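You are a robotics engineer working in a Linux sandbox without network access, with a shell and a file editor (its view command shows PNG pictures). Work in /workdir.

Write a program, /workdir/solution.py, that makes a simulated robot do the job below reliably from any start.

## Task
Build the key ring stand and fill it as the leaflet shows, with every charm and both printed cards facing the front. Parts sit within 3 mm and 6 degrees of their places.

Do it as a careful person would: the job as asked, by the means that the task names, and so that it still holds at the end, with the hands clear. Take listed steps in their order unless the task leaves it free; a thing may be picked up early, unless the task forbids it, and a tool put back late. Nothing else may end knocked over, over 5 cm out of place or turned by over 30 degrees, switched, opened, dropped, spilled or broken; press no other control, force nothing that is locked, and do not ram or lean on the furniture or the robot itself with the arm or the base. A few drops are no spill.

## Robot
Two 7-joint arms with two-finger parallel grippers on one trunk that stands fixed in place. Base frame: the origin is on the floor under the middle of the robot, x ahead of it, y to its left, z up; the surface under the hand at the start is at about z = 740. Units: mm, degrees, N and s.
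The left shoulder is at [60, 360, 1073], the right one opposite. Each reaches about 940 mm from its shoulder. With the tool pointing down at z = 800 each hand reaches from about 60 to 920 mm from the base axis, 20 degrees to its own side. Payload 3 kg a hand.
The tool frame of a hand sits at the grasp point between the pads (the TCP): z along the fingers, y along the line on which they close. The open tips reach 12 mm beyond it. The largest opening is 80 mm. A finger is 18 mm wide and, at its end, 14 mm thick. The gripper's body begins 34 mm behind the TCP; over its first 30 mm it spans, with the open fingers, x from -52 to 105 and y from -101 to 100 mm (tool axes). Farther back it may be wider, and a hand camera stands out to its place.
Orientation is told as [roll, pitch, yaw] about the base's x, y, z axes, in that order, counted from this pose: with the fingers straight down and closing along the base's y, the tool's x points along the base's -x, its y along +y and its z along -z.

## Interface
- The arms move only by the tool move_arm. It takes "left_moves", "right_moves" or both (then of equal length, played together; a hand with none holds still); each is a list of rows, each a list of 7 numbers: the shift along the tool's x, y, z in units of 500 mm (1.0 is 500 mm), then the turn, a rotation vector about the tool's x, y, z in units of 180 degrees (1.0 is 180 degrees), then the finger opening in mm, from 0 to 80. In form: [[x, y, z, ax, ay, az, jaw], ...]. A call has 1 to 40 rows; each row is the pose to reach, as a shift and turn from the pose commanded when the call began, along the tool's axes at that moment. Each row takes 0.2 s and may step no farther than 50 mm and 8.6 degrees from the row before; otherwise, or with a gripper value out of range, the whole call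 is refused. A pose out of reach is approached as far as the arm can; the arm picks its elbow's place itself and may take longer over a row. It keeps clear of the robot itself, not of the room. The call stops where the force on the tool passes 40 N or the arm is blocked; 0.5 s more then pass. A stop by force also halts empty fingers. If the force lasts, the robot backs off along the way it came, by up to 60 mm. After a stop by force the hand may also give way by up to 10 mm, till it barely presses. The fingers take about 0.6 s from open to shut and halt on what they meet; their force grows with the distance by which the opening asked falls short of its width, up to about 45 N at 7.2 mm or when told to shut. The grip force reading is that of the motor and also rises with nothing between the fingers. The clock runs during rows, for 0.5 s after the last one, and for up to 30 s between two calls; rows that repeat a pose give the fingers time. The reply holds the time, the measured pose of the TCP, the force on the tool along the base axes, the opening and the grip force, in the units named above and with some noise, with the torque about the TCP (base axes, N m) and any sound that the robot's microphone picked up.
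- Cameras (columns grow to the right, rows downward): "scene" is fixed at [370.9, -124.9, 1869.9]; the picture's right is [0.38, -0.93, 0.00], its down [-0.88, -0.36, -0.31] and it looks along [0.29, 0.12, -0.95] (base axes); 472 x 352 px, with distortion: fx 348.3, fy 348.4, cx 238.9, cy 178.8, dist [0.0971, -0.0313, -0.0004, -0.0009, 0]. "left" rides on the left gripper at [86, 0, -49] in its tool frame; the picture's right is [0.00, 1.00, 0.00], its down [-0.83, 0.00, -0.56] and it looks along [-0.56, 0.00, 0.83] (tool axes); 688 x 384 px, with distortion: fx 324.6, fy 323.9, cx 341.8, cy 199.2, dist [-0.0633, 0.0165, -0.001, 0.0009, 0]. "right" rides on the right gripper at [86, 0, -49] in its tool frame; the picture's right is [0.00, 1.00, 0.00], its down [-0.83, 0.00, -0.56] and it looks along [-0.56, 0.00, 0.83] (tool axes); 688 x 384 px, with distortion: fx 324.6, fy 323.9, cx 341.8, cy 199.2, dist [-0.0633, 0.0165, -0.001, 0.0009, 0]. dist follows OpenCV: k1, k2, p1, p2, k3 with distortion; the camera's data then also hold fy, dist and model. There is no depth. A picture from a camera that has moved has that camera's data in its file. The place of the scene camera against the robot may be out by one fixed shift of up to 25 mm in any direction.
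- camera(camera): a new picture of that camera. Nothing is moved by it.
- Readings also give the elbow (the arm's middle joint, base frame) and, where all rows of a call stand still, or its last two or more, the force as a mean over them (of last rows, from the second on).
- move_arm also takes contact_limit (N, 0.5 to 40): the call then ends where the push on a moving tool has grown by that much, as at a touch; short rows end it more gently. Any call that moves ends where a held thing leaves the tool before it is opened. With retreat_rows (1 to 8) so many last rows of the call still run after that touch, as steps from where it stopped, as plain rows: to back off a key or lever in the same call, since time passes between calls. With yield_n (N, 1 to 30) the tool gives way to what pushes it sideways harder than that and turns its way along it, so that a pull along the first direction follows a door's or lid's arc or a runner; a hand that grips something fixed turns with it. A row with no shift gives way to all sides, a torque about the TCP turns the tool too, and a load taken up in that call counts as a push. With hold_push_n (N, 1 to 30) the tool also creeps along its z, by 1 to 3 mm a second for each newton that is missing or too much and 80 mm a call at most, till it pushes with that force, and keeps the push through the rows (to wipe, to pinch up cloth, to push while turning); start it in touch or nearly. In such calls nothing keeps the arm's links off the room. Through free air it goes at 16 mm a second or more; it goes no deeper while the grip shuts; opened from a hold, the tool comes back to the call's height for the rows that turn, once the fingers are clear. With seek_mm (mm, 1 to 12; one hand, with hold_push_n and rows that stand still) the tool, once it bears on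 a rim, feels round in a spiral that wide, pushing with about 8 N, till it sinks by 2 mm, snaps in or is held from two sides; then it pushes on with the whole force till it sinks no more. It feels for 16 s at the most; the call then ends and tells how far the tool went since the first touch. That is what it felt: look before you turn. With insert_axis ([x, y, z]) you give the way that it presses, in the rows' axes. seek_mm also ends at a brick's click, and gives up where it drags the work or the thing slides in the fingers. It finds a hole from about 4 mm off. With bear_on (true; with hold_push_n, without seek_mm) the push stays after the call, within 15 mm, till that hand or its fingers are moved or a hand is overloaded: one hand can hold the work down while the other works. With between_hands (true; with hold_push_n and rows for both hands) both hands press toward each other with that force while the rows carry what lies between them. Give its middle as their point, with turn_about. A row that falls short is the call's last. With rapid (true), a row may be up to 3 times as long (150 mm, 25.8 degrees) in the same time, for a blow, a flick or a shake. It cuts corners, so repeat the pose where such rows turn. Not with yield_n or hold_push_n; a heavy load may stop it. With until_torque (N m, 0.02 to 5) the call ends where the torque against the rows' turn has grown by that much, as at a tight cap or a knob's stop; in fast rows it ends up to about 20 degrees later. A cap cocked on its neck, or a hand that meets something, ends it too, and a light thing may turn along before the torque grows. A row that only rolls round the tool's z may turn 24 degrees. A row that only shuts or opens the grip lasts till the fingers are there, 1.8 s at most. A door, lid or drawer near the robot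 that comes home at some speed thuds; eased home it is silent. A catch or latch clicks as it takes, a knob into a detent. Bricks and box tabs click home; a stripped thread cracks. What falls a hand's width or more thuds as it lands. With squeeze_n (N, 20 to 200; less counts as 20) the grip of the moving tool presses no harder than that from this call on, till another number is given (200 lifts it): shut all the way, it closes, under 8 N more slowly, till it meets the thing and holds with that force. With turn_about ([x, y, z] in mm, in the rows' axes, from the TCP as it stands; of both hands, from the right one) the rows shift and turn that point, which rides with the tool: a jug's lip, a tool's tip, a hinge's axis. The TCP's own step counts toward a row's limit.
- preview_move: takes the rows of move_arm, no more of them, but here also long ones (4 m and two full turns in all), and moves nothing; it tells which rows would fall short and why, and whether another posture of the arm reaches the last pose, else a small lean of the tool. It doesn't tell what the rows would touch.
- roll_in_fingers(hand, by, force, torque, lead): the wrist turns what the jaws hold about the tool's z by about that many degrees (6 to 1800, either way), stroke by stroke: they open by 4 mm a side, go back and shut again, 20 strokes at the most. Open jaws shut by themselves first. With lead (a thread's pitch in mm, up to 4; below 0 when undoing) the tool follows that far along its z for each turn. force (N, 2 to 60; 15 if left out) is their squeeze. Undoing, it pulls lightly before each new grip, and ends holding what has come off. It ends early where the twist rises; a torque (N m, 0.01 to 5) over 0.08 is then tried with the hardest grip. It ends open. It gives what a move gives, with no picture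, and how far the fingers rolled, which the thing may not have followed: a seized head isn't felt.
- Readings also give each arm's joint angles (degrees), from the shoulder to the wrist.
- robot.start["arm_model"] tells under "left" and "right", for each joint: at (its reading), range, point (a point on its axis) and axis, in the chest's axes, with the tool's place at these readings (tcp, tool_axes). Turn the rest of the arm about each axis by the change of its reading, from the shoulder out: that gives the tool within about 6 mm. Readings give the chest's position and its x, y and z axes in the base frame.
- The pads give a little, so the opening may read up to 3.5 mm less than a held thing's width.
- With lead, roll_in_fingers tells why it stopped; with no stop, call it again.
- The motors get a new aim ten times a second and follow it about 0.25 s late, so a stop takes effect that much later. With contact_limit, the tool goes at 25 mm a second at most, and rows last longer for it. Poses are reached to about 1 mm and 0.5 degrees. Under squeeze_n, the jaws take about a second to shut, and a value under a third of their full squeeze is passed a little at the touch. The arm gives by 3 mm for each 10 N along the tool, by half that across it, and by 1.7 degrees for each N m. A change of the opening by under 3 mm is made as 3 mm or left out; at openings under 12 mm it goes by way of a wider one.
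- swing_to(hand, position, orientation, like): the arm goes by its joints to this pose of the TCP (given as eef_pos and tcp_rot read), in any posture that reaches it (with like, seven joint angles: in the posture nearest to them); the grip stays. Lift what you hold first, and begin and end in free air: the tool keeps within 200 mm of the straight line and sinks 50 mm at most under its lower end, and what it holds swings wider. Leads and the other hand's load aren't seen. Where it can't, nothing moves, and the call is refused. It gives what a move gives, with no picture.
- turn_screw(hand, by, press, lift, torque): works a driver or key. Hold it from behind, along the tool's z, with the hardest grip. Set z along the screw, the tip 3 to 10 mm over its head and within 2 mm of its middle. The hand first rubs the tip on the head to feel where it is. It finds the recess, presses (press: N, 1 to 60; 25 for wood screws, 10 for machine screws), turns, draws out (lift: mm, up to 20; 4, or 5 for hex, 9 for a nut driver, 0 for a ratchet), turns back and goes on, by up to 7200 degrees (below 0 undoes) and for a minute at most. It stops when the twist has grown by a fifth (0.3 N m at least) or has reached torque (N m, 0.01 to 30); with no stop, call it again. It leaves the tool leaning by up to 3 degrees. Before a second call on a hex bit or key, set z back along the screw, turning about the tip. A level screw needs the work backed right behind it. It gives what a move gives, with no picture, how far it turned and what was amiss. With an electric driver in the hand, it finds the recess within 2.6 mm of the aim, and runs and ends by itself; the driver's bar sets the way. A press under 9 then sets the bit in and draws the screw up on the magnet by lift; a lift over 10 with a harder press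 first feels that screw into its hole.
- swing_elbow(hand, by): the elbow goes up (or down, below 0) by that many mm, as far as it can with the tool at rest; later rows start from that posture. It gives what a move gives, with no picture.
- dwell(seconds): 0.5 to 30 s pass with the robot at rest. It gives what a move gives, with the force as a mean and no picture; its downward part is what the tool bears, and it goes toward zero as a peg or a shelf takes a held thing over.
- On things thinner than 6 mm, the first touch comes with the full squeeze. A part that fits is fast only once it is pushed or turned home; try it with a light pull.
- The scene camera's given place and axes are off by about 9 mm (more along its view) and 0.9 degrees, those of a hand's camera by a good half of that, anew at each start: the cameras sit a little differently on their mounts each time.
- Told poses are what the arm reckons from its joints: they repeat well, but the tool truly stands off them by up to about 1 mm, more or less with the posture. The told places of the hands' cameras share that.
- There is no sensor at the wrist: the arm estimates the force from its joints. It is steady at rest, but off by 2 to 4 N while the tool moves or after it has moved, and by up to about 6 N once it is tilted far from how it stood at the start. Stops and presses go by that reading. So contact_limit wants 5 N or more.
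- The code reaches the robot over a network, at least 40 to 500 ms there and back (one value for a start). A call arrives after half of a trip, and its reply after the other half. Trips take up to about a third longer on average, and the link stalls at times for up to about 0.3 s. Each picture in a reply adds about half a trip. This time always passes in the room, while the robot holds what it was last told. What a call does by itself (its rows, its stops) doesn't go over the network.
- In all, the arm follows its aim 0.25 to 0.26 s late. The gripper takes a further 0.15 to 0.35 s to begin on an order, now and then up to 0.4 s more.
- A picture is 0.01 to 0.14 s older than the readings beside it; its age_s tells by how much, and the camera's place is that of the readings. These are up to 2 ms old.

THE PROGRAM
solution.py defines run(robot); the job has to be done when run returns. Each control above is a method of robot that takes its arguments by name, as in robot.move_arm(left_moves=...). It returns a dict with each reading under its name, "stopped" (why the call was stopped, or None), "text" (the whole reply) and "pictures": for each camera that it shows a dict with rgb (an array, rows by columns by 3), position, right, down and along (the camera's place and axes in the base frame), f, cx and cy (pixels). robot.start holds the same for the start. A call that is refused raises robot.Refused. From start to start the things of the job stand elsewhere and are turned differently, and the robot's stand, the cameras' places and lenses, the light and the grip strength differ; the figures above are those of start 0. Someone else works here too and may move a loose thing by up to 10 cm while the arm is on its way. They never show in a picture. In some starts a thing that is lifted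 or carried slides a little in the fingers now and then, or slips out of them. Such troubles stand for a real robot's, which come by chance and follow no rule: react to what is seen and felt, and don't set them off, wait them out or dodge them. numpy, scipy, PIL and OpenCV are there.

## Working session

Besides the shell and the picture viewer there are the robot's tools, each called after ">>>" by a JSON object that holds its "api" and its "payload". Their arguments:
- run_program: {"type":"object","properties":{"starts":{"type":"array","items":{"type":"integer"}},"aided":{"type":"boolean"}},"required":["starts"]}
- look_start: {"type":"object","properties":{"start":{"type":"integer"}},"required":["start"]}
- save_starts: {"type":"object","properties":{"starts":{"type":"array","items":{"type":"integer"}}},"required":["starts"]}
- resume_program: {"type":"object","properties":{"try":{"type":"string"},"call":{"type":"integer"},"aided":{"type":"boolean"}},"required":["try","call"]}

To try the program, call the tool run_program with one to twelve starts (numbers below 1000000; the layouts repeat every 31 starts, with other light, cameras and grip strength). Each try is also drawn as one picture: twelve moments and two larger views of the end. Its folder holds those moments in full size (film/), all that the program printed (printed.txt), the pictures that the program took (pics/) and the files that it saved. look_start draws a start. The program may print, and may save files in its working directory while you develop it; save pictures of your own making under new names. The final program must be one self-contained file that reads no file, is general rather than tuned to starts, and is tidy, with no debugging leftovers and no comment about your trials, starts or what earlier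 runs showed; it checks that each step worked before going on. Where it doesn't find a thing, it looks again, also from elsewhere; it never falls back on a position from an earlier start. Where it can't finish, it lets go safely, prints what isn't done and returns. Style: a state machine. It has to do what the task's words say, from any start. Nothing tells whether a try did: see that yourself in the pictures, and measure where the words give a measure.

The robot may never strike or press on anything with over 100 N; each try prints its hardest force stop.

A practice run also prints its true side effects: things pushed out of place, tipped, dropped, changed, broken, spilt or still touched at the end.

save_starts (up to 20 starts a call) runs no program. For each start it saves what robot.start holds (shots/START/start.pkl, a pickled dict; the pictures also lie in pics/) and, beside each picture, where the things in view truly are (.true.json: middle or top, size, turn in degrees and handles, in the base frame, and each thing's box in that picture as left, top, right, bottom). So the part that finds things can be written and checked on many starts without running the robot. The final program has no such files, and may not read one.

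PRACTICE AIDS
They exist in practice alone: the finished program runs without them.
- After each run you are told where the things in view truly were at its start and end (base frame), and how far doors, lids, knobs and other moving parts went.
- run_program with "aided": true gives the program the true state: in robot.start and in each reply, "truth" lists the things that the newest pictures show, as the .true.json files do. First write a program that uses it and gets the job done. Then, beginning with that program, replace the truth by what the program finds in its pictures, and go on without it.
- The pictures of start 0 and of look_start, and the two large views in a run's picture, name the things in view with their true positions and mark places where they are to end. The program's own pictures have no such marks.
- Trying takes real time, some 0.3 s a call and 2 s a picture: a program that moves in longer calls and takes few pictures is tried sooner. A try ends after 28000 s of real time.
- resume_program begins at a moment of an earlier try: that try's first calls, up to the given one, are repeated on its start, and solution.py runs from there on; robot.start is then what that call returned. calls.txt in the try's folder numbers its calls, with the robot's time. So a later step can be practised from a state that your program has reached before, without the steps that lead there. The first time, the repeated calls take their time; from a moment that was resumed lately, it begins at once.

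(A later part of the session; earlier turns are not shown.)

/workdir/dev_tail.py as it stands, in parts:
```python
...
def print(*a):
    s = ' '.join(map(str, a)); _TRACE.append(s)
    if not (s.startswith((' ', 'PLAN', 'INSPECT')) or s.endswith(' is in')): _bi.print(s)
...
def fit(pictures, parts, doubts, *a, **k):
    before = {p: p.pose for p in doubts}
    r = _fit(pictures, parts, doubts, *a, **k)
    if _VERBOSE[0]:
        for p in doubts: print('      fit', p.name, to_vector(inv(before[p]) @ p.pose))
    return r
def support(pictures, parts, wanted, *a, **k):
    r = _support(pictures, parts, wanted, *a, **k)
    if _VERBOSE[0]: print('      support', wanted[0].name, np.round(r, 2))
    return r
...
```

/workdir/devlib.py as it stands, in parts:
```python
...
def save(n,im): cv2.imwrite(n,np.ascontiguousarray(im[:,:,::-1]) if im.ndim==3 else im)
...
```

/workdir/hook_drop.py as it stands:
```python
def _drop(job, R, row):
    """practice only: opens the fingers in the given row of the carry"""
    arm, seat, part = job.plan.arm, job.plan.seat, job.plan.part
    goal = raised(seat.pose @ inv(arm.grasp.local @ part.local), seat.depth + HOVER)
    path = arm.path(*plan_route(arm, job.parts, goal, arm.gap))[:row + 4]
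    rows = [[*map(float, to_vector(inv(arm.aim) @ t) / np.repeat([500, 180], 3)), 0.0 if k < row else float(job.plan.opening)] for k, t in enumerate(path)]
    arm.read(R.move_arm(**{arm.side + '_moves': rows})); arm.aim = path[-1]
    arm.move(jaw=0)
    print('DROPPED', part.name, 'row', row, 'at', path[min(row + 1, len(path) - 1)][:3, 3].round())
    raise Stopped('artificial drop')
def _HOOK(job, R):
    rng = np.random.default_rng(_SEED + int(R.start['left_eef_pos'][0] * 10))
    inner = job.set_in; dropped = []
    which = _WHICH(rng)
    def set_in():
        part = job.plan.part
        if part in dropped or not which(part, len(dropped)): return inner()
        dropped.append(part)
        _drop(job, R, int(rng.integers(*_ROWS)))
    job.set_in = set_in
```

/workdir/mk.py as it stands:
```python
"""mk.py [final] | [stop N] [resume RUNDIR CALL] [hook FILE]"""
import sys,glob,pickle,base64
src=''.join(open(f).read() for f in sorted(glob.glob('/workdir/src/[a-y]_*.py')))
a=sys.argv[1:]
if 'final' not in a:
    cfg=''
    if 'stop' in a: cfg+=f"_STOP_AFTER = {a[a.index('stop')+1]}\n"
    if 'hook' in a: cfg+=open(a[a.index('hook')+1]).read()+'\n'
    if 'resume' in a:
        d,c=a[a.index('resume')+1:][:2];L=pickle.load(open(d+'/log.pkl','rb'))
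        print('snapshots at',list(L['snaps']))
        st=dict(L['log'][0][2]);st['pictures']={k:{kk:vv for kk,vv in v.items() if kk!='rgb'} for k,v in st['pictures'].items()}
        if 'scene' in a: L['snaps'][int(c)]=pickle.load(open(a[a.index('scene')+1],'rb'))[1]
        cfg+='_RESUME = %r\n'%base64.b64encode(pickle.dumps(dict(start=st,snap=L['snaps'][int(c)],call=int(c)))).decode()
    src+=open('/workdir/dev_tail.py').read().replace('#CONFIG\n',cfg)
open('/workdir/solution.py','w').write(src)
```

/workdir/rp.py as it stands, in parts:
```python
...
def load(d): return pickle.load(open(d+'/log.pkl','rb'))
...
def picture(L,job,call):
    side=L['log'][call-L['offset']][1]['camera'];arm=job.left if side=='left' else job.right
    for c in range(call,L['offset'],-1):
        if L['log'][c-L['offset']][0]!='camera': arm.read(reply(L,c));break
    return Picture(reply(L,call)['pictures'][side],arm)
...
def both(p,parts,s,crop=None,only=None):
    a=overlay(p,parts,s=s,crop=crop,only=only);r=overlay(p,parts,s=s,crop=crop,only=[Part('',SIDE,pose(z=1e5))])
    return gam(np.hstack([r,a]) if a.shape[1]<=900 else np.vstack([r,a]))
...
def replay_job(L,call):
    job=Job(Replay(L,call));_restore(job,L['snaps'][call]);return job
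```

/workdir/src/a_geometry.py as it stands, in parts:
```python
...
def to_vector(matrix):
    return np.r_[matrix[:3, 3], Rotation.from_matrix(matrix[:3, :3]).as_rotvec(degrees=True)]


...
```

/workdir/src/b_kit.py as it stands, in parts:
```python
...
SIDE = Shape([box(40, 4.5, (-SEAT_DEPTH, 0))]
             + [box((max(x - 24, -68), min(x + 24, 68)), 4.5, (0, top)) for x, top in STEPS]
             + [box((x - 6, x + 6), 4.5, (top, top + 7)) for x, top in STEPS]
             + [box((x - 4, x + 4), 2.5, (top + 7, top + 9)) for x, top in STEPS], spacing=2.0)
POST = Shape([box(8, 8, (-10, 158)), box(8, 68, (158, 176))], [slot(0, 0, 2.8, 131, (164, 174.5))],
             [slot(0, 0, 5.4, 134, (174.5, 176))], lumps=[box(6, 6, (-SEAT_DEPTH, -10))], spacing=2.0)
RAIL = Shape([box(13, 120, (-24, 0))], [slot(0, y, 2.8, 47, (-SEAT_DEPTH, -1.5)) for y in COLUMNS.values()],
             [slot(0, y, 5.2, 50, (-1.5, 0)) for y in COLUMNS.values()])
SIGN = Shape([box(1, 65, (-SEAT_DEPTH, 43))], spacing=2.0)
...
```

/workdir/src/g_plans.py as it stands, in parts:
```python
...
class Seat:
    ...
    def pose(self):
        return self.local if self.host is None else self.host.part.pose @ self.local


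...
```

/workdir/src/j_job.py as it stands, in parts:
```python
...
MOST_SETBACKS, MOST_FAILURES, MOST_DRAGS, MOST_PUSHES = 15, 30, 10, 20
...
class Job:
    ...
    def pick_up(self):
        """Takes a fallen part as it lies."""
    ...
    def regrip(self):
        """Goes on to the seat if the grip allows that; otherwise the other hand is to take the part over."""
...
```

```bash
cd /workdir && grep "^PLAN\|FOUND\|DROPPED\|^[a-z_]*: \|letter\|  \[exam\|  \[search" runs/041_start122/trace.txt | cut -c1-120 | sed -n 12,60p; echo; grep "^PLAN\|FOUND\|DROPPED\|^[a-z_]*: \|letter\|  \[exam\|  \[search" runs/041_start140/trace.txt | cut -c1-120 | head -40;  grep -h INSPECT runs/041_*/trace.txt | awk '{print}' | sort -k1,1 | awk '{q=$NF; if (q<0.7) print}' | head -20
```

```text
PLAN @217 left yellow -> yellow key ring in row 1 [ 0.  0. 52.] [ 0.  0. -1.] 2
PLAN @235 left blue -> blue key ring in row 1 [ 0.  0. 52.] [ 0.  0. -1.] 2
PLAN @255 left red -> white key ring in row 2 [  0. -11.  52.] [ 0.  0. -1.] 2
PLAN @273 right red -> red key ring in row 2 [  0. -27.  39.] [-0.    0.94 -0.34] 2
PLAN @293 left red -> white key ring in row 2 [  0. -11.  52.] [ 0.  0. -1.] 2
  [examine]
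      lettering [[47, 78], [0, 86], [0, 240], [0, 240]]
PLAN @315 left red -> white key ring in row 2 [ -0. -12.  57.] [-0.    0.07 -1.  ] 2
set_in: the white key ring in row 2 does not go in
  [examine]
      lettering [[140, 200], [0, 200], [1, 240], [0, 240]]
PLAN @333 right red -> free [-15.   0.  15.] [ 1. -0.  0.] 22
PLAN @344 left red -> white key ring in row 2 [  0. -11.  52.] [ 0.  0. -1.] 2
PLAN @356 left red -> white key ring in row 2 [  0. -11.  52.] [-0. -0. -1.] 2
  [examine]
      lettering [[45, 72], [0, 77], [0, 240], [0, 240]]
PLAN @370 left red -> white key ring in row 2 [ -0. -10.  53.] [ 0.   -0.03 -1.  ] 2
PLAN @382 right red -> red key ring in row 3 [  0. -27.  39.] [-0.    0.94 -0.34] 2
PLAN @402 left white -> white key ring in row 2 [  0. -11.  52.] [ 0.  0. -1.] 2
PLAN @422 right white -> white key ring in row 3 [  0. -11.  52.] [ 0.  0. -1.] 2
  [examine]
      lettering [[49, 74], [0, 82], [0, 240], [0, 240]]
PLAN @444 right white -> white key ring in row 3 [  0. -11.  51.] [ 0.    0.01 -1.  ] 2
PLAN @456 left white -> white key ring in row 2 [  0. -11.  52.] [ 0.  0. -1.] 2
PLAN @477 left blue -> yellow key ring in row 2 [ 0. 11. 52.] [ 0.  0. -1.] 2
  [examine]
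      lettering [[51, 82], [0, 77], [0, 240], [0, 240]]
PLAN @497 left blue -> yellow key ring in row 2 [-0. 11. 58.] [-0.   -0.08 -1.  ] 2
PLAN @509 left blue -> blue key ring in row 2 [ 0. 27. 39.] [-0.   -0.94 -0.34] 2
PLAN @527 left blue -> yellow key ring in row 2 [ 0. 11. 52.] [ 0.  0. -1.] 2
PLAN @545 left blue -> blue key ring in row 3 [ 0. 27. 39.] [-0.   -0.94 -0.34] 2
PLAN @563 left yellow -> yellow key ring in row 3 [ 0. 11. 52.] [ 0.  0. -1.] 2
PLAN @581 left yellow -> yellow key ring in row 2 [ 0. 11. 52.] [ 0.  0. -1.] 2

PLAN @25 right side -> right side [-2.  0. 40.] [ 0.  0. -1.] 9
PLAN @44 right side -> drag [-2.  0. 40.] [ 0.  0. -1.] 9
PLAN @55 right post -> post [  0. -25. 168.] [ 0.    0.17 -0.98] 16
PLAN @72 right side -> left side [-2.  0. 40.] [ 0.  0. -1.] 9
PLAN @90 left rail -> rail 1 [ 0.  0. -6.] [ 0.  0. -1.] 26
PLAN @109 right rail -> rail 2 [   0. -104.   -6.] [ 0.  0. -1.] 26
take: stopped in row 5 (right hand): the held thing left the tool; the commanded pose is now the measured one
FOUND rail fallen [ 628. -359.  761.] x [-1.   -0.08 -0.  ] z [-0.  0.  1.]
PLAN @129 right rail -> free [ 628. -359.  774.] [ 0. -0. -1.] [0. 0. 1.] [ 0. -0. -1.] 26.0
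PLAN @137 left rail -> rail 2 [  0. 112.  -6.] [ 0.  0. -1.] 26
PLAN @150 left rail -> rail 2 [  0. 112.  -6.] [ 0. -0. -1.] 26
PLAN @161 right rail -> rail 3 [   0. -104.   -6.] [ 0.  0. -1.] 26
PLAN @180 left sign -> sign [ 0. 10. 40.] [-0.   -0.53 -0.85] 2
PLAN @200 left price card -> price card [ 0.  0. 29.] [ 0.  0. -1.] 2
PLAN @218 left white -> white key ring in row 1 [ 0.  0. 52.] [ 0.  0. -1.] 2
PLAN @236 left red -> red key ring in row 1 [ 0.  0. 52.] [ 0.  0. -1.] 2
PLAN @254 left yellow -> yellow key ring in row 1 [ 0.  0. 52.] [ 0.  0. -1.] 2
PLAN @272 left blue -> blue key ring in row 1 [ 0.  0. 52.] [ 0.  0. -1.] 2
PLAN @292 left red -> white key ring in row 2 [  0. -11.  52.] [ 0.  0. -1.] 2
  [examine]
      lettering [[68, 93], [0, 94], [0, 240], [0, 240]]
PLAN @310 right red -> free [-15.   0.  15.] [ 1. -0.  0.] 22
PLAN @321 left red -> white key ring in row 2 [  0. -11.  52.] [ 0.  0. -1.] 2
PLAN @333 left red -> white key ring in row 2 [ -0. -11.  53.] [ 0.  0. -1.] 2
PLAN @345 right red -> red key ring in row 2 [  0. -27.  39.] [-0.    0.94 -0.34] 2
PLAN @365 left red -> white key ring in row 2 [  0. -11.  52.] [ 0.  0. -1.] 2
PLAN @385 right red -> red key ring in row 3 [  0. -27.  39.] [-0.    0.94 -0.34] 2
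PLAN @405 left white -> white key ring in row 2 [  0. -11.  52.] [ 0.  0. -1.] 2
PLAN @425 right white -> white key ring in row 3 [  0. -11.  52.] [ 0.  0. -1.] 2
  [examine]
      lettering [[54, 78], [1, 86], [0, 240], [0, 240]]
PLAN @447 right white -> white key ring in row 3 [  0. -12.  51.] [-0. -0. -1.] 2
PLAN @459 left white -> white key ring in row 2 [  0. -11.  52.] [ 0.  0. -1.] 2
PLAN @479 left blue -> yellow key ring in row 2 [ 0. 11. 52.] [ 0.  0. -1.] 2
PLAN @497 left blue -> blue key ring in row 2 [ 0. 27. 39.] [-0.   -0.94 -0.34] 2
PLAN @515 left blue -> yellow key ring in row 2 [ 0. 11. 52.] [ 0.  0. -1.] 2
PLAN @533 left blue -> blue key ring in row 3 [ 0. 27. 39.] [-0.   -0.94 -0.34] 2
PLAN @551 left yellow -> yellow key ring in row 3 [ 0. 11. 52.] [ 0.  0. -1.] 2
PLAN @569 left yellow -> yellow key ring in row 2 [ 0. 11. 52.] [ 0.  0. -1.] 2
INSPECT left side [-0.  -0.4 -0.1  0.  -0.1  0.1] 0.58
INSPECT rail 2 [ 0.2 -0.7  0.2  0.   0.6 -0.1] 0.65
INSPECT rail 2 [-0.2  0.4  0.1 -0.   0.3 -0.2] 0.68
INSPECT rail 2 [-0.3  0.4  0.3 -0.2  0.3 -0. ] 0.69
INSPECT rail 3 [ 0.2  0.  -0.1 -0.1  0.3  0. ] 0.58
```

```bash
cd /workdir && awk '/^PLAN @292 /,/^PLAN @321/' runs/041_start140/trace.txt | grep -v "cam \|dwel" | cut -c1-150 | head -48; awk '/^PLAN @293 /,/^PLAN @315/' runs/041_start122/trace.txt | grep -v "cam \|dwel" | cut -c1-150 | head -24
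```

```text
PLAN @292 left red -> white key ring in row 2 [  0. -11.  52.] [ 0.  0. -1.] 2
  [take]
    #293 576s move l n16 [739.4 290.  851.6] e [ 0.1  0.2 -1.8 -0.1  0.3  0.2] F [-0.3  0.3  0.3] gap 14.4 0.0 
      fit card rack [ 0.07  0.17  0.54 -0.02 -0.38  0.05]
      support card rack 0.96
    #296 580s move l n5 [739.8 290.1 823.8] e [ 0.2  0.1  0.5 -0.1 -0.  -0.2] F [-0.6  1.3  1.8] gap 14.4 0.0 
    #297 582s move l n1 [739.6 290.1 823.5] e [-0.   0.1  0.2 -0.1 -0.  -0.2] F [-0.9  1.2  1.6] gap 1.5 28.8 
    #298 584s move l n5 [739.  290.7 851.6] e [-0.6  0.7  0.3 -0.1 -0.  -0.1] F [-0.8  1.  -0.8] gap 1.5 29.9 
  [set_in]
    #299 588s move l n17 [703.4 -98.5 916.3] e [-1.8  0.9  0.1 -0.  -0.1 -0.3] F [0.3 2.  1.3] gap 1.1 29.8 
      fit base [ 0.76 -0.42  0.29  0.15 -0.18 -0.02]
      support base 0.93
      fit rail [-0.19 -0.27  0.07 -0.08 -0.02 -0.05]
      support rail 0.87
      fit rail [-0.18 -0.27 -0.27 -0.32 -0.02 -0.06]
      support rail 0.87
      fit grasp [ 0.02 -0.05  0.11 -0.06 -0.02 -0.  ]
      support red 0.57
      fit grasp [-0.81  0.03  3.15 -0.08 -2.64  0.03]
      support red 0.72
  [examine]
    #302 595s move l n18 [ 639.8  239.6 1060. ] e [-0.2 -0.4  0.   0.   0.1 -0. ] F [-0.5 -0.6  0.4] gap 1.1 29.5 
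    #303 598s swin l n0 [ 620.2   59.9 1110.4] e [ -19.8 -180.1   50.4  -50.2    0.    -0.1] F [-0.3  1.  -0.2] gap 1.1 28.5 
    #304 601s swin r n0 [ 622.   -33.4 1174.2] e [182.3 311.9 114.9  23.4 -23.3  87.6] F [-1.3 -1.   0.3] gap 37.6 0.1 
      fit grasp [ 2.19  0.31  4.82 -0.   -4.46  0.02]
      support red 0.94
    #307 609s swin l n0 [ 620.1   60.6 1110.4] e [  -0.1    0.5    0.2    0.1 -138.2 -115.1] F [-0.5 -0.7  1.1] gap 1.1 28.9 
      fit grasp [ 0.16 -0.35  0.05  0.   -0.61 -0.03]
      support red 0.98
      lettering [[68, 93], [0, 94], [0, 240], [0, 240]]
    #310 612s move r n3 [ 623.1  -63.9 1226.1] e [ 0.6 -0.2  0.2  0.   0.   0.3] F [ 0.   0.3 -0.7] gap 37.6 0.1 
  [regrip]
PLAN @310 right red -> free [-15.   0.  15.] [ 1. -0.  0.] 22
  [hand_over]
    #311 615s swin r n0 [ 439.6 -345.1 1060.2] e [-182.9 -281.4 -165.7  -23.5   23.3  -88.1] F [0.9 0.4 0.8] gap 37.6 0.0 
    #312 621s swin l n0 [ 598.1   90.3 1175.7] e [-22.3  30.3  65.2 -20.1 125.4 106.4] F [-0.5  0.6  0.6] gap 1.1 28.8 
    #313 625s swin r n0 [ 598.2  -81.5 1163.7] e [158.6 263.6 103.5  18.3 -46.4  91.1] F [-0.6 -0.7 -0.5] gap 37.6 0.1 
    #314 627s move l n6 [ 619.3   22.8 1120.7] e [-0.3  0.2  0.4 -0.   0.1 -0.1] F [-0.1  1.3  0.5] gap 1.1 28.9 
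    #315 629s move r n4 [ 613.2  -42.9 1121.5] e [ 0.5 -0.7  0.   0.2 -0.   0.2] F [-0.4 -0.7  3.8] gap 33.8 0.2 
    #318 633s move r n5 [ 620.5  -21.2 1099.5] e [ 0.3  1.  -0.5 -0.2  0.3  0. ] F [ 0.  -2.1  3.6] gap 33.8 0.1 
    #319 634s move r n1 [ 620.2  -22.4 1099.9] e [ 0.  -0.2 -0.1 -0.2  0.3 -0.1] F [-0.5 -1.5  3.1] gap 20.9 28.8 
    #320 636s move l n1 [ 619.1   22.9 1120.6] e [-0.3 -0.1  0.  -0.   0.1 -0.2] F [-0.1  1.7 -0.5] gap 14.1 0.0 
    #321 638s move l n6 [ 598.4   90.7 1175.6] e [ 0.4 -0.2 -0.1 -0.   0.1 -0.1] F [-0.1 -0.8 -0.6] gap 14.1 0.0 
  [regrip]
PLAN @321 left red -> white key ring in row 2 [  0. -11.  52.] [ 0.  0. -1.] 2
PLAN @293 left red -> white key ring in row 2 [  0. -11.  52.] [ 0.  0. -1.] 2
  [take]
    #294 502s move r n7 [ 639.5 -239.6 1060.2] e [-0.5  0.4  0.2 -0.2  0.2 -0.2] F [-0.6 -0.4 -0.1] gap 14.2 0.0 
    #295 504s swin r n0 [ 439.8 -345.5 1060.3] e [-200.2 -105.5    0.3   -0.     0.1    0.1] F [ 1.  -0.1 -0.6] gap 14.2 0.0 
    #296 507s move l n13 [739.1 290.4 852.8] e [ 0.5  0.  -0.   0.   0.1 -0. ] F [-0.6  0.8  0.7] gap 14.5 0.1 
      fit card rack [-0.    0.21  0.99 -0.09 -0.25 -0.09]
      support card rack 0.95
    #299 511s move l n5 [738.9 290.6 823.3] e [-0.1  0.1 -0.3  0.1 -0.2 -0.2] F [-0.2  0.2  2.3] gap 14.5 0.0 
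    #300 512s move l n1 [739.  290.7 823.4] e [ 0.   0.2 -0.2  0.1 -0.3 -0.2] F [-0.1  0.4  2.3] gap 1.4 24.1 
    #301 514s move l n5 [738.7 290.9 851.8] e [-0.3  0.4  0.2  0.1 -0.2 -0.2] F [-0.2 -0.3 -2.6] gap 1.4 24.5 
  [set_in]
    #302 519s move l n17 [ 691.  -102.1  913.9] e [-2.  -0.1 -1.2  0.2  0.  -0.4] F [-1.3  0.8  0.9] gap 1.2 23.7 
      fit base [-0.68 -0.31  0.35  0.13  0.18 -0.4 ]
      support base 0.95
      fit rail [-0.04  0.13  0.   -0.07  0.31 -0.11]
      support rail 0.96
      fit rail [-0.02 -0.09  0.28  0.25 -1.61 -0.14]
      support rail 0.96
      fit grasp [ 0.05  0.02  0.17 -0.12 -0.02  0.  ]
      support red 0.83
      fit grasp [-0.8   0.17  2.79 -0.1  -1.66 -0.01]
      support red 0.92
  [examine]
    #305 525s move l n18 [ 639.   239.9 1059.9] e [-1.  -0.1 -0.1  0.1 -0.  -0.1] F [1.4 0.  0.2] gap 1.2 23.8 
```

```bash
cd /workdir && (cat hook_drop.py; cat <<'E'

_HOOK0 = _HOOK
def _HOOK(job, R):
    _HOOK0(job, R)
    inner = job.choose
    def choose():
        if all(s.part or s.put_off for s in job.seats[:7]) and not any(p.fallen and p.shape is not SIGN for p in job.parts): return None
        return inner()
    job.choose = choose
_SEED=11;_ROWS=(0,8);MOST_SETBACKS=25
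def _WHICH(rng):
    u={}
    return lambda part,n: part.shape is SIGN or (part.shape in (SIDE,POST,RAIL) and u.setdefault(id(part),rng.random())<0.5)
E
) > h1.py && python mk.py hook h1.py
```

```text
(no output)
```

>>> {"api": "run_program", "payload": {"starts": [0,8,13,26]}}

```text
start 0: the program ran to its end; ended at 511 s after 272 calls; force stops 0; side effects: none; picture: runs/042_start0/film.png
truly, at the start (base frame, mm): key ring stand base middle [711.0, -22.0, 759.0], turned 81.0 degrees; stepped side middle [795.0, -230.0, 802.0], turned -90.0 degrees; stepped side middle [795.0, -300.0, 802.0], turned -90.0 degrees; slotted rail middle [533.0, -331.0, 757.0], turned 90.0 degrees; slotted rail middle [629.0, -325.0, 761.0], turned -90.0 degrees; slotted rail middle [686.0, -325.0, 761.0], turned -90.0 degrees; carded pig key ring middle [659.0, 238.0, 791.0], turned -90.0 degrees; carded pig key ring middle [584.0, 302.0, 791.0], turned -90.0 degrees; carded pig key ring middle [734.0, 366.0, 791.0], turned -90.0 degrees; carded bear key ring middle [584.0, 174.0, 791.0], turned -90.0 degrees; carded bear key ring middle [734.0, 238.0, 791.0], turned -90.0 degrees; carded bear key ring middle [659.0, 366.0, 791.0], turned -90.0 degrees; carded cat key ring middle [584.0, 366.0, 791.0], turned -90.0 degrees; carded cat key ring middle [659.0, 174.0, 791.0], turned -90.0 degrees; carded cat key ring middle [734.0, 302.0, 791.0], turned -90.0 degrees; carded frog key ring middle [659.0, 302.0, 791.0], turned -90.0 degrees
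truly, at the end (base frame, mm): key ring stand base middle [663.0, -6.0, 759.0], turned -91.0 degrees; stepped side middle [661.0, -90.0, 802.0], turned -91.0 degrees; stepped side middle [664.0, 80.0, 802.0], turned -91.0 degrees; slotted rail middle [710.0, -6.0, 851.0], turned 89.0 degrees; slotted rail middle [615.0, -4.0, 795.0], turned 89.0 degrees; slotted rail middle [663.0, -6.0, 823.0], turned -91.0 degrees; carded pig key ring middle [658.0, 238.0, 791.0], turned -90.0 degrees; carded pig key ring middle [584.0, 302.0, 791.0], turned -90.0 degrees; carded pig key ring middle [734.0, 366.0, 791.0], turned -90.0 degrees; carded bear key ring middle [583.0, 174.0, 791.0], turned -90.0 degrees; carded bear key ring middle [733.0, 238.0, 791.0], turned -90.0 degrees; carded bear key ring middle [659.0, 366.0, 791.0], turned -90.0 degrees; carded cat key ring middle [584.0, 366.0, 791.0], turned -90.0 degrees; carded cat key ring middle [658.0, 174.0, 791.0], turned -90.0 degrees; carded cat key ring middle [734.0, 302.0, 791.0], turned -90.0 degrees; carded frog key ring middle [659.0, 302.0, 791.0], turned -90.0 degrees
DROPPED side row 6 at [ 766. -194.  857.]
set_in: artificial drop
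FOUND side fallen [ 765. -156.  774.] x [ 0.97  0.23 -0.  ] z [-0.23  0.97 -0.01]
DROPPED side row 0 at [ 793. -301.  893.]
set_in: artificial drop
FOUND side seated [ 795. -301.  802.] x [1. 0. 0.] z [-0.  0.  1.]
DROPPED rail row 6 at [ 675. -290.  894.]
set_in: artificial drop
FOUND rail fallen [ 678. -216.  773.] x [-1.    0.03 -0.  ] z [-0.  -0.1  1. ]
DROPPED sign row 4 at [ 815.  341. 1034.]
set_in: artificial drop
FOUND sign seated [815. 322. 786.] x [ 1.  0. -0.] z [0. 0. 1.]
not done: price card, white key ring in row 1, red key ring in row 1, yellow key ring in row 1, blue key ring in row 1, red key ring in row 2, red key ring in row 3, white key ring in row 3, white key ring in row 2, blue key ring in row 2, blue key ring in row 3, yellow key ring in row 3, yellow key ring in row 2
END 510.4

start 8: the program ran to its end; ended at 783 s after 433 calls; force stops 0; side effects: none; picture: runs/042_start8/film.png
truly, at the start (base frame, mm): key ring stand base middle [723.0, -91.0, 759.0], turned -97.0 degrees; stepped side middle [845.0, -280.0, 802.0], turned -90.0 degrees; stepped side middle [845.0, -350.0, 802.0], turned -90.0 degrees; slotted rail middle [613.0, -379.0, 761.0], turned -100.0 degrees; slotted rail middle [679.0, -375.0, 761.0], turned -90.0 degrees; slotted rail middle [736.0, -375.0, 761.0], turned -90.0 degrees; carded pig key ring middle [709.0, 188.0, 791.0], turned -90.0 degrees; carded pig key ring middle [634.0, 252.0, 791.0], turned -90.0 degrees; carded pig key ring middle [784.0, 316.0, 791.0], turned -90.0 degrees; carded bear key ring middle [634.0, 124.0, 791.0], turned -90.0 degrees; carded bear key ring middle [784.0, 188.0, 791.0], turned -90.0 degrees; carded bear key ring middle [709.0, 316.0, 791.0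], turned -90.0 degrees; carded cat key ring middle [634.0, 316.0, 791.0], turned -90.0 degrees; carded cat key ring middle [709.0, 124.0, 791.0], turned -90.0 degrees; carded cat key ring middle [784.0, 252.0, 791.0], turned -90.0 degrees; carded frog key ring middle [709.0, 252.0, 791.0], turned -90.0 degrees
truly, at the end (base frame, mm): key ring stand base middle [675.0, -51.0, 759.0], turned -92.0 degrees; stepped side middle [672.0, -136.0, 802.0], turned -92.0 degrees; stepped side middle [678.0, 34.0, 802.0], turned -92.0 degrees; slotted rail middle [627.0, -50.0, 795.0], turned -92.0 degrees; slotted rail middle [675.0, -51.0, 823.0], turned 88.0 degrees; slotted rail middle [722.0, -53.0, 851.0], turned 88.0 degrees; carded pig key ring middle [675.0, 188.0, 791.0], turned -90.0 degrees; carded pig key ring middle [601.0, 252.0, 791.0], turned -90.0 degrees; carded pig key ring middle [751.0, 315.0, 791.0], turned -90.0 degrees; carded bear key ring middle [600.0, 124.0, 791.0], turned -90.0 degrees; carded bear key ring middle [750.0, 187.0, 791.0], turned -90.0 degrees; carded bear key ring middle [676.0, 316.0, 791.0], turned -90.0 degrees; carded cat key ring middle [601.0, 316.0, 791.0], turned -90.0 degrees; carded cat key ring middle [675.0, 124.0, 791.0], turned -90.0 degrees; carded cat key ring middle [751.0, 251.0, 791.0], turned -90.0 degrees; carded frog key ring middle [676.0, 252.0, 791.0], turned -90.0 degrees
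DROPPED side row 3 at [ 728. -189.  857.]
set_in: artificial drop
FOUND side fallen [ 770. -217.  815.] x [ 1.   -0.06  0.  ] z [-0. -0.  1.]
set_in: the right side does not go in
set_in: the right side does not go in
set_in: the side in its former place does not go in
set_in: the side in its former place does not go in
set_in: the side in its former place does not go in
FOUND side fallen [ 652. -423.  795.] x [0. 1. 0.] z [-0. -0.  1.]
set_in: the right side does not go in
DROPPED post row 3 at [ 812. -386. 1030.]
set_in: artificial drop
FOUND post fallen [ 850. -514.  770.] x [-0.01  0.23 -0.97] z [ 0.02 -0.97 -0.23]
DROPPED side row 0 at [ 843. -350.  893.]
set_in: artificial drop
FOUND side seated [ 845. -351.  802.] x [ 1. -0.  0.] z [-0. -0.  1.]
DROPPED rail row 7 at [ 735. -259. 1003.]
set_in: artificial drop
FOUND rail fallen [ 732. -372.  762.] x [1.   0.01 0.02] z [-0.02 -0.    1.  ]
DROPPED sign row 6 at [ 818.  227. 1031.]
set_in: artificial drop
FOUND sign fallen [789. 217. 764.] x [0.31 0.01 0.95] z [-0.95  0.01  0.31]
FOUND sign fallen [795. 346. 763.] x [ 0.28 -0.    0.96] z [-0.96  0.01  0.28]
not done: price card, white key ring in row 1, red key ring in row 1, yellow key ring in row 1, blue key ring in row 1, red key ring in row 2, red key ring in row 3, white key ring in row 3, white key ring in row 2, blue key ring in row 2, blue key ring in row 3, yellow key ring in row 3, yellow key ring in row 2
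END 783.3

start 13: the program ran to its end; ended at 547 s after 375 calls; force stops 0; side effects: none; picture: runs/042_start13/film.png
truly, at the start (base frame, mm): key ring stand base middle [768.0, -1.0, 759.0], turned 173.0 degrees; stepped side middle [845.0, -180.0, 802.0], turned -90.0 degrees; stepped side middle [845.0, -250.0, 802.0], turned -90.0 degrees; slotted rail middle [617.0, -304.0, 761.0], turned -99.0 degrees; slotted rail middle [679.0, -275.0, 761.0], turned -90.0 degrees; slotted rail middle [736.0, -275.0, 761.0], turned -90.0 degrees; carded pig key ring middle [709.0, 288.0, 791.0], turned -90.0 degrees; carded pig key ring middle [634.0, 352.0, 791.0], turned -90.0 degrees; carded pig key ring middle [784.0, 416.0, 791.0], turned -90.0 degrees; carded bear key ring middle [634.0, 224.0, 791.0], turned -90.0 degrees; carded bear key ring middle [784.0, 288.0, 791.0], turned -90.0 degrees; carded bear key ring middle [709.0, 416.0, 791.0], turned -90.0 degrees; carded cat key ring middle [634.0, 416.0, 791.0], turned -90.0 degrees; carded cat key ring middle [709.0, 224.0, 791.0], turned -90.0 degrees; carded cat key ring middle [784.0, 352.0, 791.0], turned -90.0 degrees; carded frog key ring middle [709.0, 352.0, 791.0], turned -90.0 degrees
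truly, at the end (base frame, mm): key ring stand base middle [683.0, 0.0, 759.0], turned -87.0 degrees; stepped side middle [687.0, -85.0, 802.0], turned -87.0 degrees; stepped side middle [679.0, 85.0, 802.0], turned -87.0 degrees; slotted rail middle [635.0, -3.0, 795.0], turned -87.0 degrees; slotted rail middle [683.0, -1.0, 823.0], turned -87.0 degrees; slotted rail middle [731.0, 2.0, 851.0], turned -87.0 degrees; carded pig key ring middle [676.0, 286.0, 791.0], turned -91.0 degrees; carded pig key ring middle [602.0, 351.0, 791.0], turned -91.0 degrees; carded pig key ring middle [752.0, 414.0, 791.0], turned -91.0 degrees; carded bear key ring middle [600.0, 223.0, 791.0], turned -91.0 degrees; carded bear key ring middle [751.0, 286.0, 791.0], turned -91.0 degrees; carded bear key ring middle [677.0, 414.0, 791.0], turned -91.0 degrees; carded cat key ring middle [675.0, 222.0, 791.0], turned -91.0 degrees; carded cat key ring middle [752.0, 350.0, 791.0], turned -91.0 degrees; carded frog key ring middle [677.0, 350.0, 791.0], turned -91.0 degrees; carded frog key ring middle [750.0, 222.0, 791.0], turned -91.0 degrees
DROPPED post row 0 at [ 820. -330. 1010.]
set_in: artificial drop
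FOUND post seated [ 845. -330.  852.] x [ 0.  1. -0.] z [0. 0. 1.]
DROPPED side row 1 at [ 840. -250.  930.]
set_in: artificial drop
FOUND side seated [ 845. -250.  802.] x [ 1. -0.  0.] z [-0.  0.  1.]
DROPPED sign row 1 at [834. 407. 938.]
set_in: artificial drop
FOUND sign seated [833. 367. 785.] x [ 1.   -0.01 -0.  ] z [ 0. -0.  1.]
not done: price card, white key ring in row 1, red key ring in row 1, yellow key ring in row 1, blue key ring in row 1, red key ring in row 2, red key ring in row 3, white key ring in row 3, white key ring in row 2, blue key ring in row 2, blue key ring in row 3, yellow key ring in row 3, yellow key ring in row 2
END 546.9

start 26: the program ran to its end; ended at 461 s after 249 calls; force stops 0; side effects: none; picture: runs/042_start26/film.png
truly, at the start (base frame, mm): key ring stand base middle [685.0, -22.0, 759.0], turned 106.0 degrees; stepped side middle [795.0, -230.0, 802.0], turned -90.0 degrees; stepped side middle [795.0, -300.0, 802.0], turned -90.0 degrees; slotted rail middle [572.0, -325.0, 761.0], turned -90.0 degrees; slotted rail middle [617.0, -343.0, 761.0], turned 91.0 degrees; slotted rail middle [690.0, -366.0, 761.0], turned -90.0 degrees; carded pig key ring middle [659.0, 238.0, 791.0], turned -90.0 degrees; carded pig key ring middle [584.0, 302.0, 791.0], turned -90.0 degrees; carded pig key ring middle [734.0, 366.0, 791.0], turned -90.0 degrees; carded bear key ring middle [584.0, 174.0, 791.0], turned -90.0 degrees; carded bear key ring middle [734.0, 238.0, 791.0], turned -90.0 degrees; carded bear key ring middle [659.0, 366.0, 791.0], turned -90.0 degrees; carded cat key ring middle [584.0, 366.0, 791.0], turned -90.0 degrees; carded cat key ring middle [659.0, 174.0, 791.0],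 turned -90.0 degrees; carded cat key ring middle [734.0, 302.0, 791.0], turned -90.0 degrees; carded frog key ring middle [659.0, 302.0, 791.0], turned -90.0 degrees
truly, at the end (base frame, mm): key ring stand base middle [659.0, -5.0, 759.0], turned -89.0 degrees; stepped side middle [661.0, -90.0, 802.0], turned -89.0 degrees; stepped side middle [657.0, 80.0, 802.0], turned -88.0 degrees; slotted rail middle [707.0, -4.0, 851.0], turned -88.0 degrees; slotted rail middle [659.0, -5.0, 823.0], turned 92.0 degrees; slotted rail middle [611.0, -7.0, 795.0], turned -88.0 degrees; carded pig key ring middle [658.0, 238.0, 791.0], turned -90.0 degrees; carded pig key ring middle [584.0, 302.0, 791.0], turned -90.0 degrees; carded pig key ring middle [734.0, 366.0, 791.0], turned -90.0 degrees; carded bear key ring middle [583.0, 174.0, 791.0], turned -90.0 degrees; carded bear key ring middle [733.0, 238.0, 791.0], turned -90.0 degrees; carded bear key ring middle [659.0, 366.0, 791.0], turned -90.0 degrees; carded cat key ring middle [584.0, 366.0, 791.0], turned -90.0 degrees; carded cat key ring middle [658.0, 174.0, 791.0], turned -90.0 degrees; carded cat key ring middle [734.0, 302.0, 791.0], turned -90.0 degrees; carded frog key ring middle [659.0, 302.0, 791.0], turned -90.0 degrees
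DROPPED rail row 5 at [ 615. -329.  902.]
set_in: artificial drop
FOUND rail fallen [ 602. -258.  761.] x [-1.   -0.01 -0.01] z [-0.01  0.    1.  ]
DROPPED sign row 0 at [815. 319. 899.]
set_in: artificial drop
FOUND sign seated [816. 320. 785.] x [ 1. -0. -0.] z [0. 0. 1.]
not done: price card, white key ring in row 1, red key ring in row 1, yellow key ring in row 1, blue key ring in row 1, red key ring in row 2, red key ring in row 3, white key ring in row 3, white key ring in row 2, blue key ring in row 2, blue key ring in row 3, yellow key ring in row 3, yellow key ring in row 2
END 460.1
```

```bash
cd /workdir; awk '/^FOUND side fallen \[ 770/,/^DROPPED post/' runs/042_start8/trace.txt | grep -v "cam \|dwel" | sed 's/  */ /g' | cut -c1-140 | head -150
```

```text
FOUND side fallen [ 770. -217. 815.] x [ 1. -0.06 0. ] z [-0. -0. 1.]
 [choose]
PLAN @47 right side -> right side [-2. 0. 40.] [ 0. 0. -1.] 9
 [pick_up]
 #48 99s move r n26 [ 768.5 -217.2 851.4] e [ 0.7 -0.4 0. 0.3 -0.1 -0. ] F [-0.4 0.4 1.4] gap 24.1 0.1 
 #51 102s move r n5 [ 767.3 -216.7 821.2] e [-0.5 0.1 -0.2 -0.2 0.1 0.1] F [0.7 0.8 0.2] gap 24.1 0.0 
 #52 103s move r n1 [ 767.2 -216.7 821.3] e [-0.6 0.1 -0.1 -0.1 0.1 0.1] F [0.6 0.8 0.2] gap 8.4 42.2 
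 #53 105s move r n5 [ 767.2 -216.7 849.8] e [-0.6 0.1 0.4 -0.1 0.1 0.1] F [-0.5 1.1 -1.4] gap 8.0 42.1 
 [regrip]
PLAN @53 right side -> right side [-3. 0. 40.] [ 0. 0. -1.] 9
 [set_in]
 #54 106s move r n3 [ 709.5 -175.9 837. ] e [-0.5 -0.3 0.2 -0.3 0. -0.1] F [-0.3 0.7 -0.1] gap 8.0 42.2 
 fit base [ 0.05 0.29 -0.16 0.1 -0.07 -0.03]
 support base 0.95
 fit grasp [-0.55 0.41 0.07 -0.01 -0.06 0.12]
 support side 0.55
 fit grasp [-3.31 0.32 3.33 -0.06 0.45 0.07]
 support side 0.58
 #57 108s move r n3 [ 712.3 -176.1 829.3] e [ 2.9 -0.3 6.1 0.3 -0.3 -0.2] F [ 3. -0.1 10.4] gap 8.0 41.5 
 #58 110s move r n5 [ 712.5 -175.6 828.7] e [ 4.6 0. 13.5 0.1 -0.7 -0.1] F [ 1.5 -1.2 22.5] gap 8.0 41.6 
 #59 112s move r n4 [ 708.2 -175.6 836.6] e [ 0.3 0. -0.1 0.1 -0. 0.3] F [-0.9 0.9 -1.3] gap 8.0 41.8 
set_in: the right side does not go in
 [set_in]
 #60 112s move r n1 [ 709.8 -175.1 836.4] e [ 0.4 0.7 -0.3 0.1 -0. 0.3] F [-0.7 0.9 0.7] gap 8.0 42.2 
 fit base [ 0.23 0.28 -0.24 0.12 -0.14 0.08]
 support base 1.0
 fit grasp [ 0.2 -0.12 0.11 -0. -0. 0.01]
 support side 0.58
 fit grasp [ 3.53 -0. 7.47 0.08 -2.55 -0.05]
 support side 0.63
 #63 115s move r n3 [ 710.7 -175.6 829.2] e [ 0.8 -0.1 6. -0. -0.2 -0.3] F [-1.8 -1.5 11.4] gap 8.0 41.8 
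 #64 116s move r n5 [ 711.2 -175.2 828.8] e [ 1.7 0.2 13.6 0.1 -0.3 -0.3] F [-5.6 -1.5 23.9] gap 8.0 42.0 
 #65 118s move r n4 [ 709.1 -176.4 837. ] e [-0.4 -1. 0.3 0. 0.1 -0.3] F [-0.4 1. -0.8] gap 8.0 42.0 
set_in: the right side does not go in
 [set_in]
 #66 120s move r n7 [ 841.2 -281.8 837.5] e [-0.6 -1.1 0.2 -0. 0.1 -0.4] F [-0.7 0.3 0.4] gap 8.0 42.2 
 fit parts holder [0.56 0.39 0.12 0. 0.04 0. ]
 support parts holder 0.93
 fit grasp [ 0.14 0.05 0.03 -0.02 0. -0.02]
 support side 0.6
 fit grasp [ 4.41 0.18 6.95 0.08 -1.13 -0.12]
 support side 0.68
 #69 123s move r n3 [ 843.1 -280.8 828.8] e [ 0.6 -0.5 5. 0. 0. 0.1] F [-1.2 0. 8.3] gap 8.0 42.3 
 #70 124s move r n5 [ 843.9 -280.2 828.9] e [ 1.8 -0.2 13.1 -0.1 -0.1 0.1] F [-4.3 -0.8 20. ] gap 8.0 41.8 
 #71 126s move r n4 [ 842. -280.1 837.1] e [-0.1 -0.1 -0.2 0. 0.1 0.2] F [-0.8 0.9 -1.4] gap 8.0 41.3 
set_in: the side in its former place does not go in
 [set_in]
 #72 126s move r n1 [ 842. -280.2 837.1] e [-0.5 0.1 -0.2 0. 0.1 0.2] F [-0.8 0.9 -1.5] gap 8.0 42.2 
 fit parts holder [ 0.13 0.11 0.2 -0.02 0.04 -0.02]
 support parts holder 0.95
 fit grasp [ 0.02 0. -0.04 0.01 0.01 -0.01]
 support side 0.58
 fit grasp [ 4.32 0.08 6.81 0.08 -1.45 -0.1 ]
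 support side 0.69
 #75 129s move r n3 [ 843.7 -279.9 829.1] e [1.1 0.3 5.3 0. 0. 0.2] F [-0.9 0.5 6.7] gap 8.0 42.2 
 #76 131s move r n5 [ 844. -279.9 828.9] e [ 1.9 0.4 13.1 0. -0.1 0.2] F [-3.5 0.1 17.8] gap 8.0 41.7 
 #77 132s move r n4 [ 842.9 -280.7 837.6] e [ 0.8 -0.4 0.3 0. 0.1 0.2] F [-0.5 0.6 -0.4] gap 8.0 42.2 
set_in: the side in its former place does not go in
 [set_in]
 #78 133s move r n1 [ 842.9 -280.8 837.4] e [ 0.3 -0.6 0.1 0. 0.1 0.2] F [-0.5 0.6 -0.5] gap 8.0 42.0 
 fit parts holder [-0.11 -0.25 0.08 -0.01 0.05 0. ]
 support parts holder 0.93
 fit grasp [ 0.04 0.04 -0.07 -0.01 0.01 0. ]
 support side 0.57
 fit grasp [ 4.19 0.15 6.78 0.09 -1.97 -0.08]
 support side 0.69
 #81 136s move r n3 [ 843.5 -280.5 828.7] e [ 0.9 -0. 5.1 -0.2 -0.2 -0.1] F [0.1 0. 8.2] gap 8.0 42.0 
 #82 137s move r n5 [ 843.9 -280.1 828.7] e [ 1.8 0.3 13.1 -0.1 -0.4 -0.1] F [-5. -0.3 20.1] gap 8.0 42.2 
 #83 139s move r n4 [ 842.6 -280. 836.7] e [ 0.5 0.4 -0.4 -0.1 -0.1 -0.2] F [-1.1 0.3 -1.4] gap 8.0 42.0 
set_in: the side in its former place does not go in
 [set_down]
 #84 141s move r n8 [ 638.8 -238.9 1059.1] e [-1.2 1.1 -0.9 -0.1 -0.1 -0.2] F [ 0.4 0.7 -0.8] gap 8.0 42.2 
 #85 146s move r n20 [ 650.5 -420.6 819.3] e [-0. 1.3 -0.6 -0.2 -0.1 -0.3] F [0.9 0.6 0.1] gap 8.0 41.6 
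 #86 148s move r n8 [ 652.8 -422.9 812.5] e [ 2.3 -1. 8.6 0.1 -0.6 -0.5] F [-1.7 -1.8 16.6] gap 8.0 42.4 
 #87 149s move r n1 [ 652.8 -422.8 812.6] e [ 2.3 -0.9 8.7 0.2 -0.6 -0.4] F [-1.3 0.5 0.2] gap 24.1 0.0 
 #88 150s move r n3 [ 650.2 -421.2 832.8] e [-0.3 0.7 -1.1 -0.3 -0.3 -0.3] F [-0.8 -0.6 -0.2] gap 24.1 0.1 
 [recover]
 #89 155s move r n21 [ 652.2 -419. 940.1] e [-0.3 1.1 0.1 -0.4 -0.4 -0.2] F [-0.3 0.4 0.1] gap 14.3 0.1 
 #92 159s move r n10 [ 640.6 -240.5 1060.7] e [ 0.6 -0.5 0.7 0.2 -0. -0.1] F [-1.6 -0.4 0.7] gap 14.3 0.0 
 #93 161s swin r n0 [ 440. -345.4 1059.9] e [-200. -105.4 -0.1 0.1 -0.1 -0.1] F [-1. 0.6 1.1] gap 14.3 0.0 
 #94 163s move r n7 [ 652.5 -419. 939.6] e [ 0. 1.1 -0.4 -0.2 0.3 0. ] F [-2. 0.3 1.4] gap 14.3 0.0 
 #97 168s move r n12 [ 652.3 -420.4 939.9] e [-0.2 -0.3 -0.1 -0.1 -0. 0.1] F [-1.3 0.6 0.3] gap 14.3 0.1 
 #100 172s move r n12 [ 652.8 -420.4 939.7] e [ 0.3 -0.3 -0.3 0.1 0. 0.3] F [0.3 0.2 0.5] gap 14.3 0.1 
 support base 0.88
 support parts holder 0.96
 support card rack 0.0
 support rail 0.98
 support rail 0.89
 support rail 0.84
 fit base [-0.23 -0.96 -0.17 -0.01 0.02 0.05]
 fit parts holder [-0.43 -0.55 -0.01 -0.15 0.03 -0.06]
 fit card rack [ 0.38 -0.48 0.05 -0.01 -0. -0.12]
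 fit rail [ 0.04 -0.39 0.23 0.09 0.01 0.07]
 fit rail [-0.39 -0.48 -0.6 -0.09 0.02 0.07]
 fit rail [-0.01 -0.43 -0.46 0. 0.05 0.01]
 fit board [ 0.64 0.72 0.11 -0.06 0.1 -0.06]
 fit table [-2.46 0. -0. 0. 0. 0.11]
 fit side [ 0.39 -2.29 -0.52 3.54 -1.08 2.52]
 fit side [ 0.39 -2.29 -0.52 3.54 -1.08 2.52]
 fit side [ -2.89 0.39 -10.96 0.34 0.07 0.32]
 fit side [-1.27 0.95 1.49 2.04 1.61 -0.27]
 fit side [ 0.07 2.05 -3.12 -0.46 -0.71 -0.32]
 fit side [ 3.13 7.77 -1.36 -2.43 -0.15 -3.05]
 fit side [ 1.66 -0.41 -4.48 -1.18 0.49 0.19]
 fit side [ 2.66 -0.12 -2.71 -3.08 1.57 -1.09]
 fit side [-2.03 -0.8 4.62 -0.44 -0.76 -0.49]
FOUND side fallen [ 652. -423. 795.] x [0. 1. 0.] z [-0. -0. 1.]
 [choose]
PLAN @102 right side -> free [ 652. -423. 805.] [ 0. 0. -1.] [-0. 0. 43.] [ 0. 0. -1.] 9.0
 [pick_up]
 #103 200s move r n18 [ 652.2 -422.6 835.1] e [-0.1 0.4 0.6 0.3 -0.2 0.1] F [-1.4 0.8 1.1] gap 21.3 0.1 
 #106 203s move r n5 [ 651.9 -422.8 804.4] e [-0.4 0.1 -0.1 -0.1 0.1 0.1] F [-0.3 1.6 0.6] gap 21.3 0.1 
 #107 204s move r n1 [ 652. -422.8 804.5] e [-0.3 0.1 -0. -0.1 0.1 0.1] F [-0.4 1.2 0.8] gap 8.4 42.0 
 #108 206s move r n5 [ 652.4 -423.2 832.4] e [ 0.1 -0.3 -0.1 -0.1 0.1 0.1] F [-0.5 -0.1 -1.4] gap 8.4 42.4 
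 [regrip]
PLAN @108 right side -> right side [ 0. 0. 43.] [ 0. 0. -1.] 9.0
 [set_in]
 #109 210s move r n16 [ 713. -176.3 839.1] e [ 0.1 0.1 -0.7 -0.1 -0.1 0.3] F [-0.1 0.5 -1.1] gap 8.4 41.7 
 fit base [ 0.12 0.79 -0.31 0.11 -0.09 -0.07]
 support base 0.91
 fit grasp [0.3 0.56 0.76 0.06 0.02 0.02]
 support side 0.8
 fit grasp [-0.62 0.52 2.82 0.04 2.21 0.07]
 support side 0.87
 #112 212s move r n3 [ 713.5 -176.5 826.6] e [ 0.4 -0.2 -0.2 -0.3 0. -0.1] F [-1.5 1. 0.5] gap 8.4 41.8 
 #113 214s move r n5 [ 713.8 -176.4 819.4] e [ 0.8 -0.2 0.6 -0.2 -0.3 -0.1] F [2.6 2.5 1.2] gap 8.4 42.4 
 #114 216s move r n5 [ 712.6 -175.7 815.1] e [-0.4 0.5 5.3 -0.1 -0.3 -0.2] F [-6.3 -0.2 10.5] gap 8.4 42.1 
 #115 217s move r n3 [ 712.6 -175.5 815. ] e [-0.4 0.7 8.7 -0.2 -0.3 -0.2] F [-7.9 -1.7 16.4] gap 8.4 42.3 
 #116 219s move r n6 [ 713. -176.4 839.9] e [ 0. -0.2 -0.4 -0. 0.3 -0.2] F [-1.5 0.3 -0.9] gap 8.4 42.4 
set_in: the right side does not go in
 [set_in]
 #117 219s move r n1 [ 713. -176.4 839.8] e [-0.1 -0.1 -0.5 -0. 0.3 -0.2] F [-1.6 0.3 -0.8] gap 8.4 42.1 
 fit base [-0.15 -0.22 -0.47 0.09 -0.08 -0.15]
 support base 1.0
 fit grasp [-0.5 0.06 1.12 0.02 -0.26 0.01]
 support side 0.84
 fit grasp [-0.92 0.03 2.02 0.02 0.08 0.01]
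 support side 0.85
 #120 222s move r n3 [ 713.1 -176.3 828.4] e [ 0.9 0.2 0.6 -0.1 -0. -0. ] F [-1.2 1.4 -0.3] gap 8.4 41.7 
 #121 224s move r n5 [ 712.3 -176.3 820.9] e [ 0.5 0.2 1.1 0.1 -0.2 0.1] F [0.2 2. 1.9] gap 8.4 42.1 
 #122 225s move r n5 [ 712.5 -176.4 815.1] e [ 0.7 0.1 4.3 -0. -0.6 0.1] F [-2.8 1.8 8.1] gap 8.4 42.2 
 #123 226s move r n1 [ 712.5 -176.5 815.4] e [ 0.7 0. 0.6 0.1 -0.3 0.1] F [0.8 1.9 1.5] gap 8.4 41.8 
 #124 227s move r n1 [ 712.3 -176.9 815.2] e [ 0.5 -0.4 0.4 0.1 -0.2 0.1] F [0.2 0.2 0. ] gap 24.1 0.1 
 #125 228s move r n3 [ 712.5 -176.6 845.7] e [ 0.6 0. 0.9 0.1 -0.3 0.1] F [-0.2 -0.2 -1.1] gap 24.1 0.1 
 [check]
 fit base [ 0.47 0.38 -0.12 -0.01 0.08 0.05]
 support base 0.95
 fit side [-0.07 0.01 0.17 -0.01 0.05 -0.01]
 support side 0.91
 fit side [-0.04 -0. 0.41 -0.03 -0.17 -0.02]
```

```bash
cd /workdir && cat > t61.py <<'E'
from rp import *
L=load('runs/042_start8');job=replay_job(L,47)
job.choose();part=job.plan.part
p0=picture(L,job,50);a=both(p0,job.parts,1,only=[part])
job.pick_up();job.regrip()
p=picture(L,job,56);b=both(p,job.parts,1,only=[part])
g=job.plan.arm.grasp
for dz in (0,6,12,18):
  for dx in (-8,0,8):
    g.local=pose(dx,0,dz);fit([p],job.parts,{g:[3,0.4,3,0.2,4,0.2]});print(dx,dz,to_vector(g.local).round(1),round(support([p],job.parts,[part]),2))
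g.local=pose(4,0,12);fit([p],job.parts,{g:[3,0.4,3,0.2,4,0.2]})
save('v/p.png',np.vstack([a,b,both(p,job.parts,1,only=[part])]))
E
python t61.py
```

```text
-8 0 [-7.3  0.4 -4.  -0.  -3.4  0.2] 0.6
0 0 [-2.6  0.3  2.2 -0.1 -0.   0.1] 0.58
8 0 [ 3.2  0.6 11.5  0.2  2.1  0.1] 0.87
-8 6 [-5.2  0.3  6.7 -0.1  1.8  0.1] 0.59
0 6 [ 2.9  0.5 12.3  0.1  2.5  0. ] 0.88
8 6 [ 2.9  0.6 12.2  0.2  2.5  0.1] 0.87
-8 12 [-5.4  0.3  7.8 -0.1  3.6  0.1] 0.61
0 12 [ 2.9  0.6 12.3  0.2  2.5  0.1] 0.87
8 12 [ 2.9  0.6 12.3  0.2  2.4  0.1] 0.87
-8 18 [-0.7  0.  18.6 -0.1 -1.8  0. ] 0.47
0 18 [ 2.8  0.6 12.3  0.1  2.6  0.1] 0.87
8 18 [ 2.8  0.5 12.3  0.1  2.5  0. ] 0.88
```

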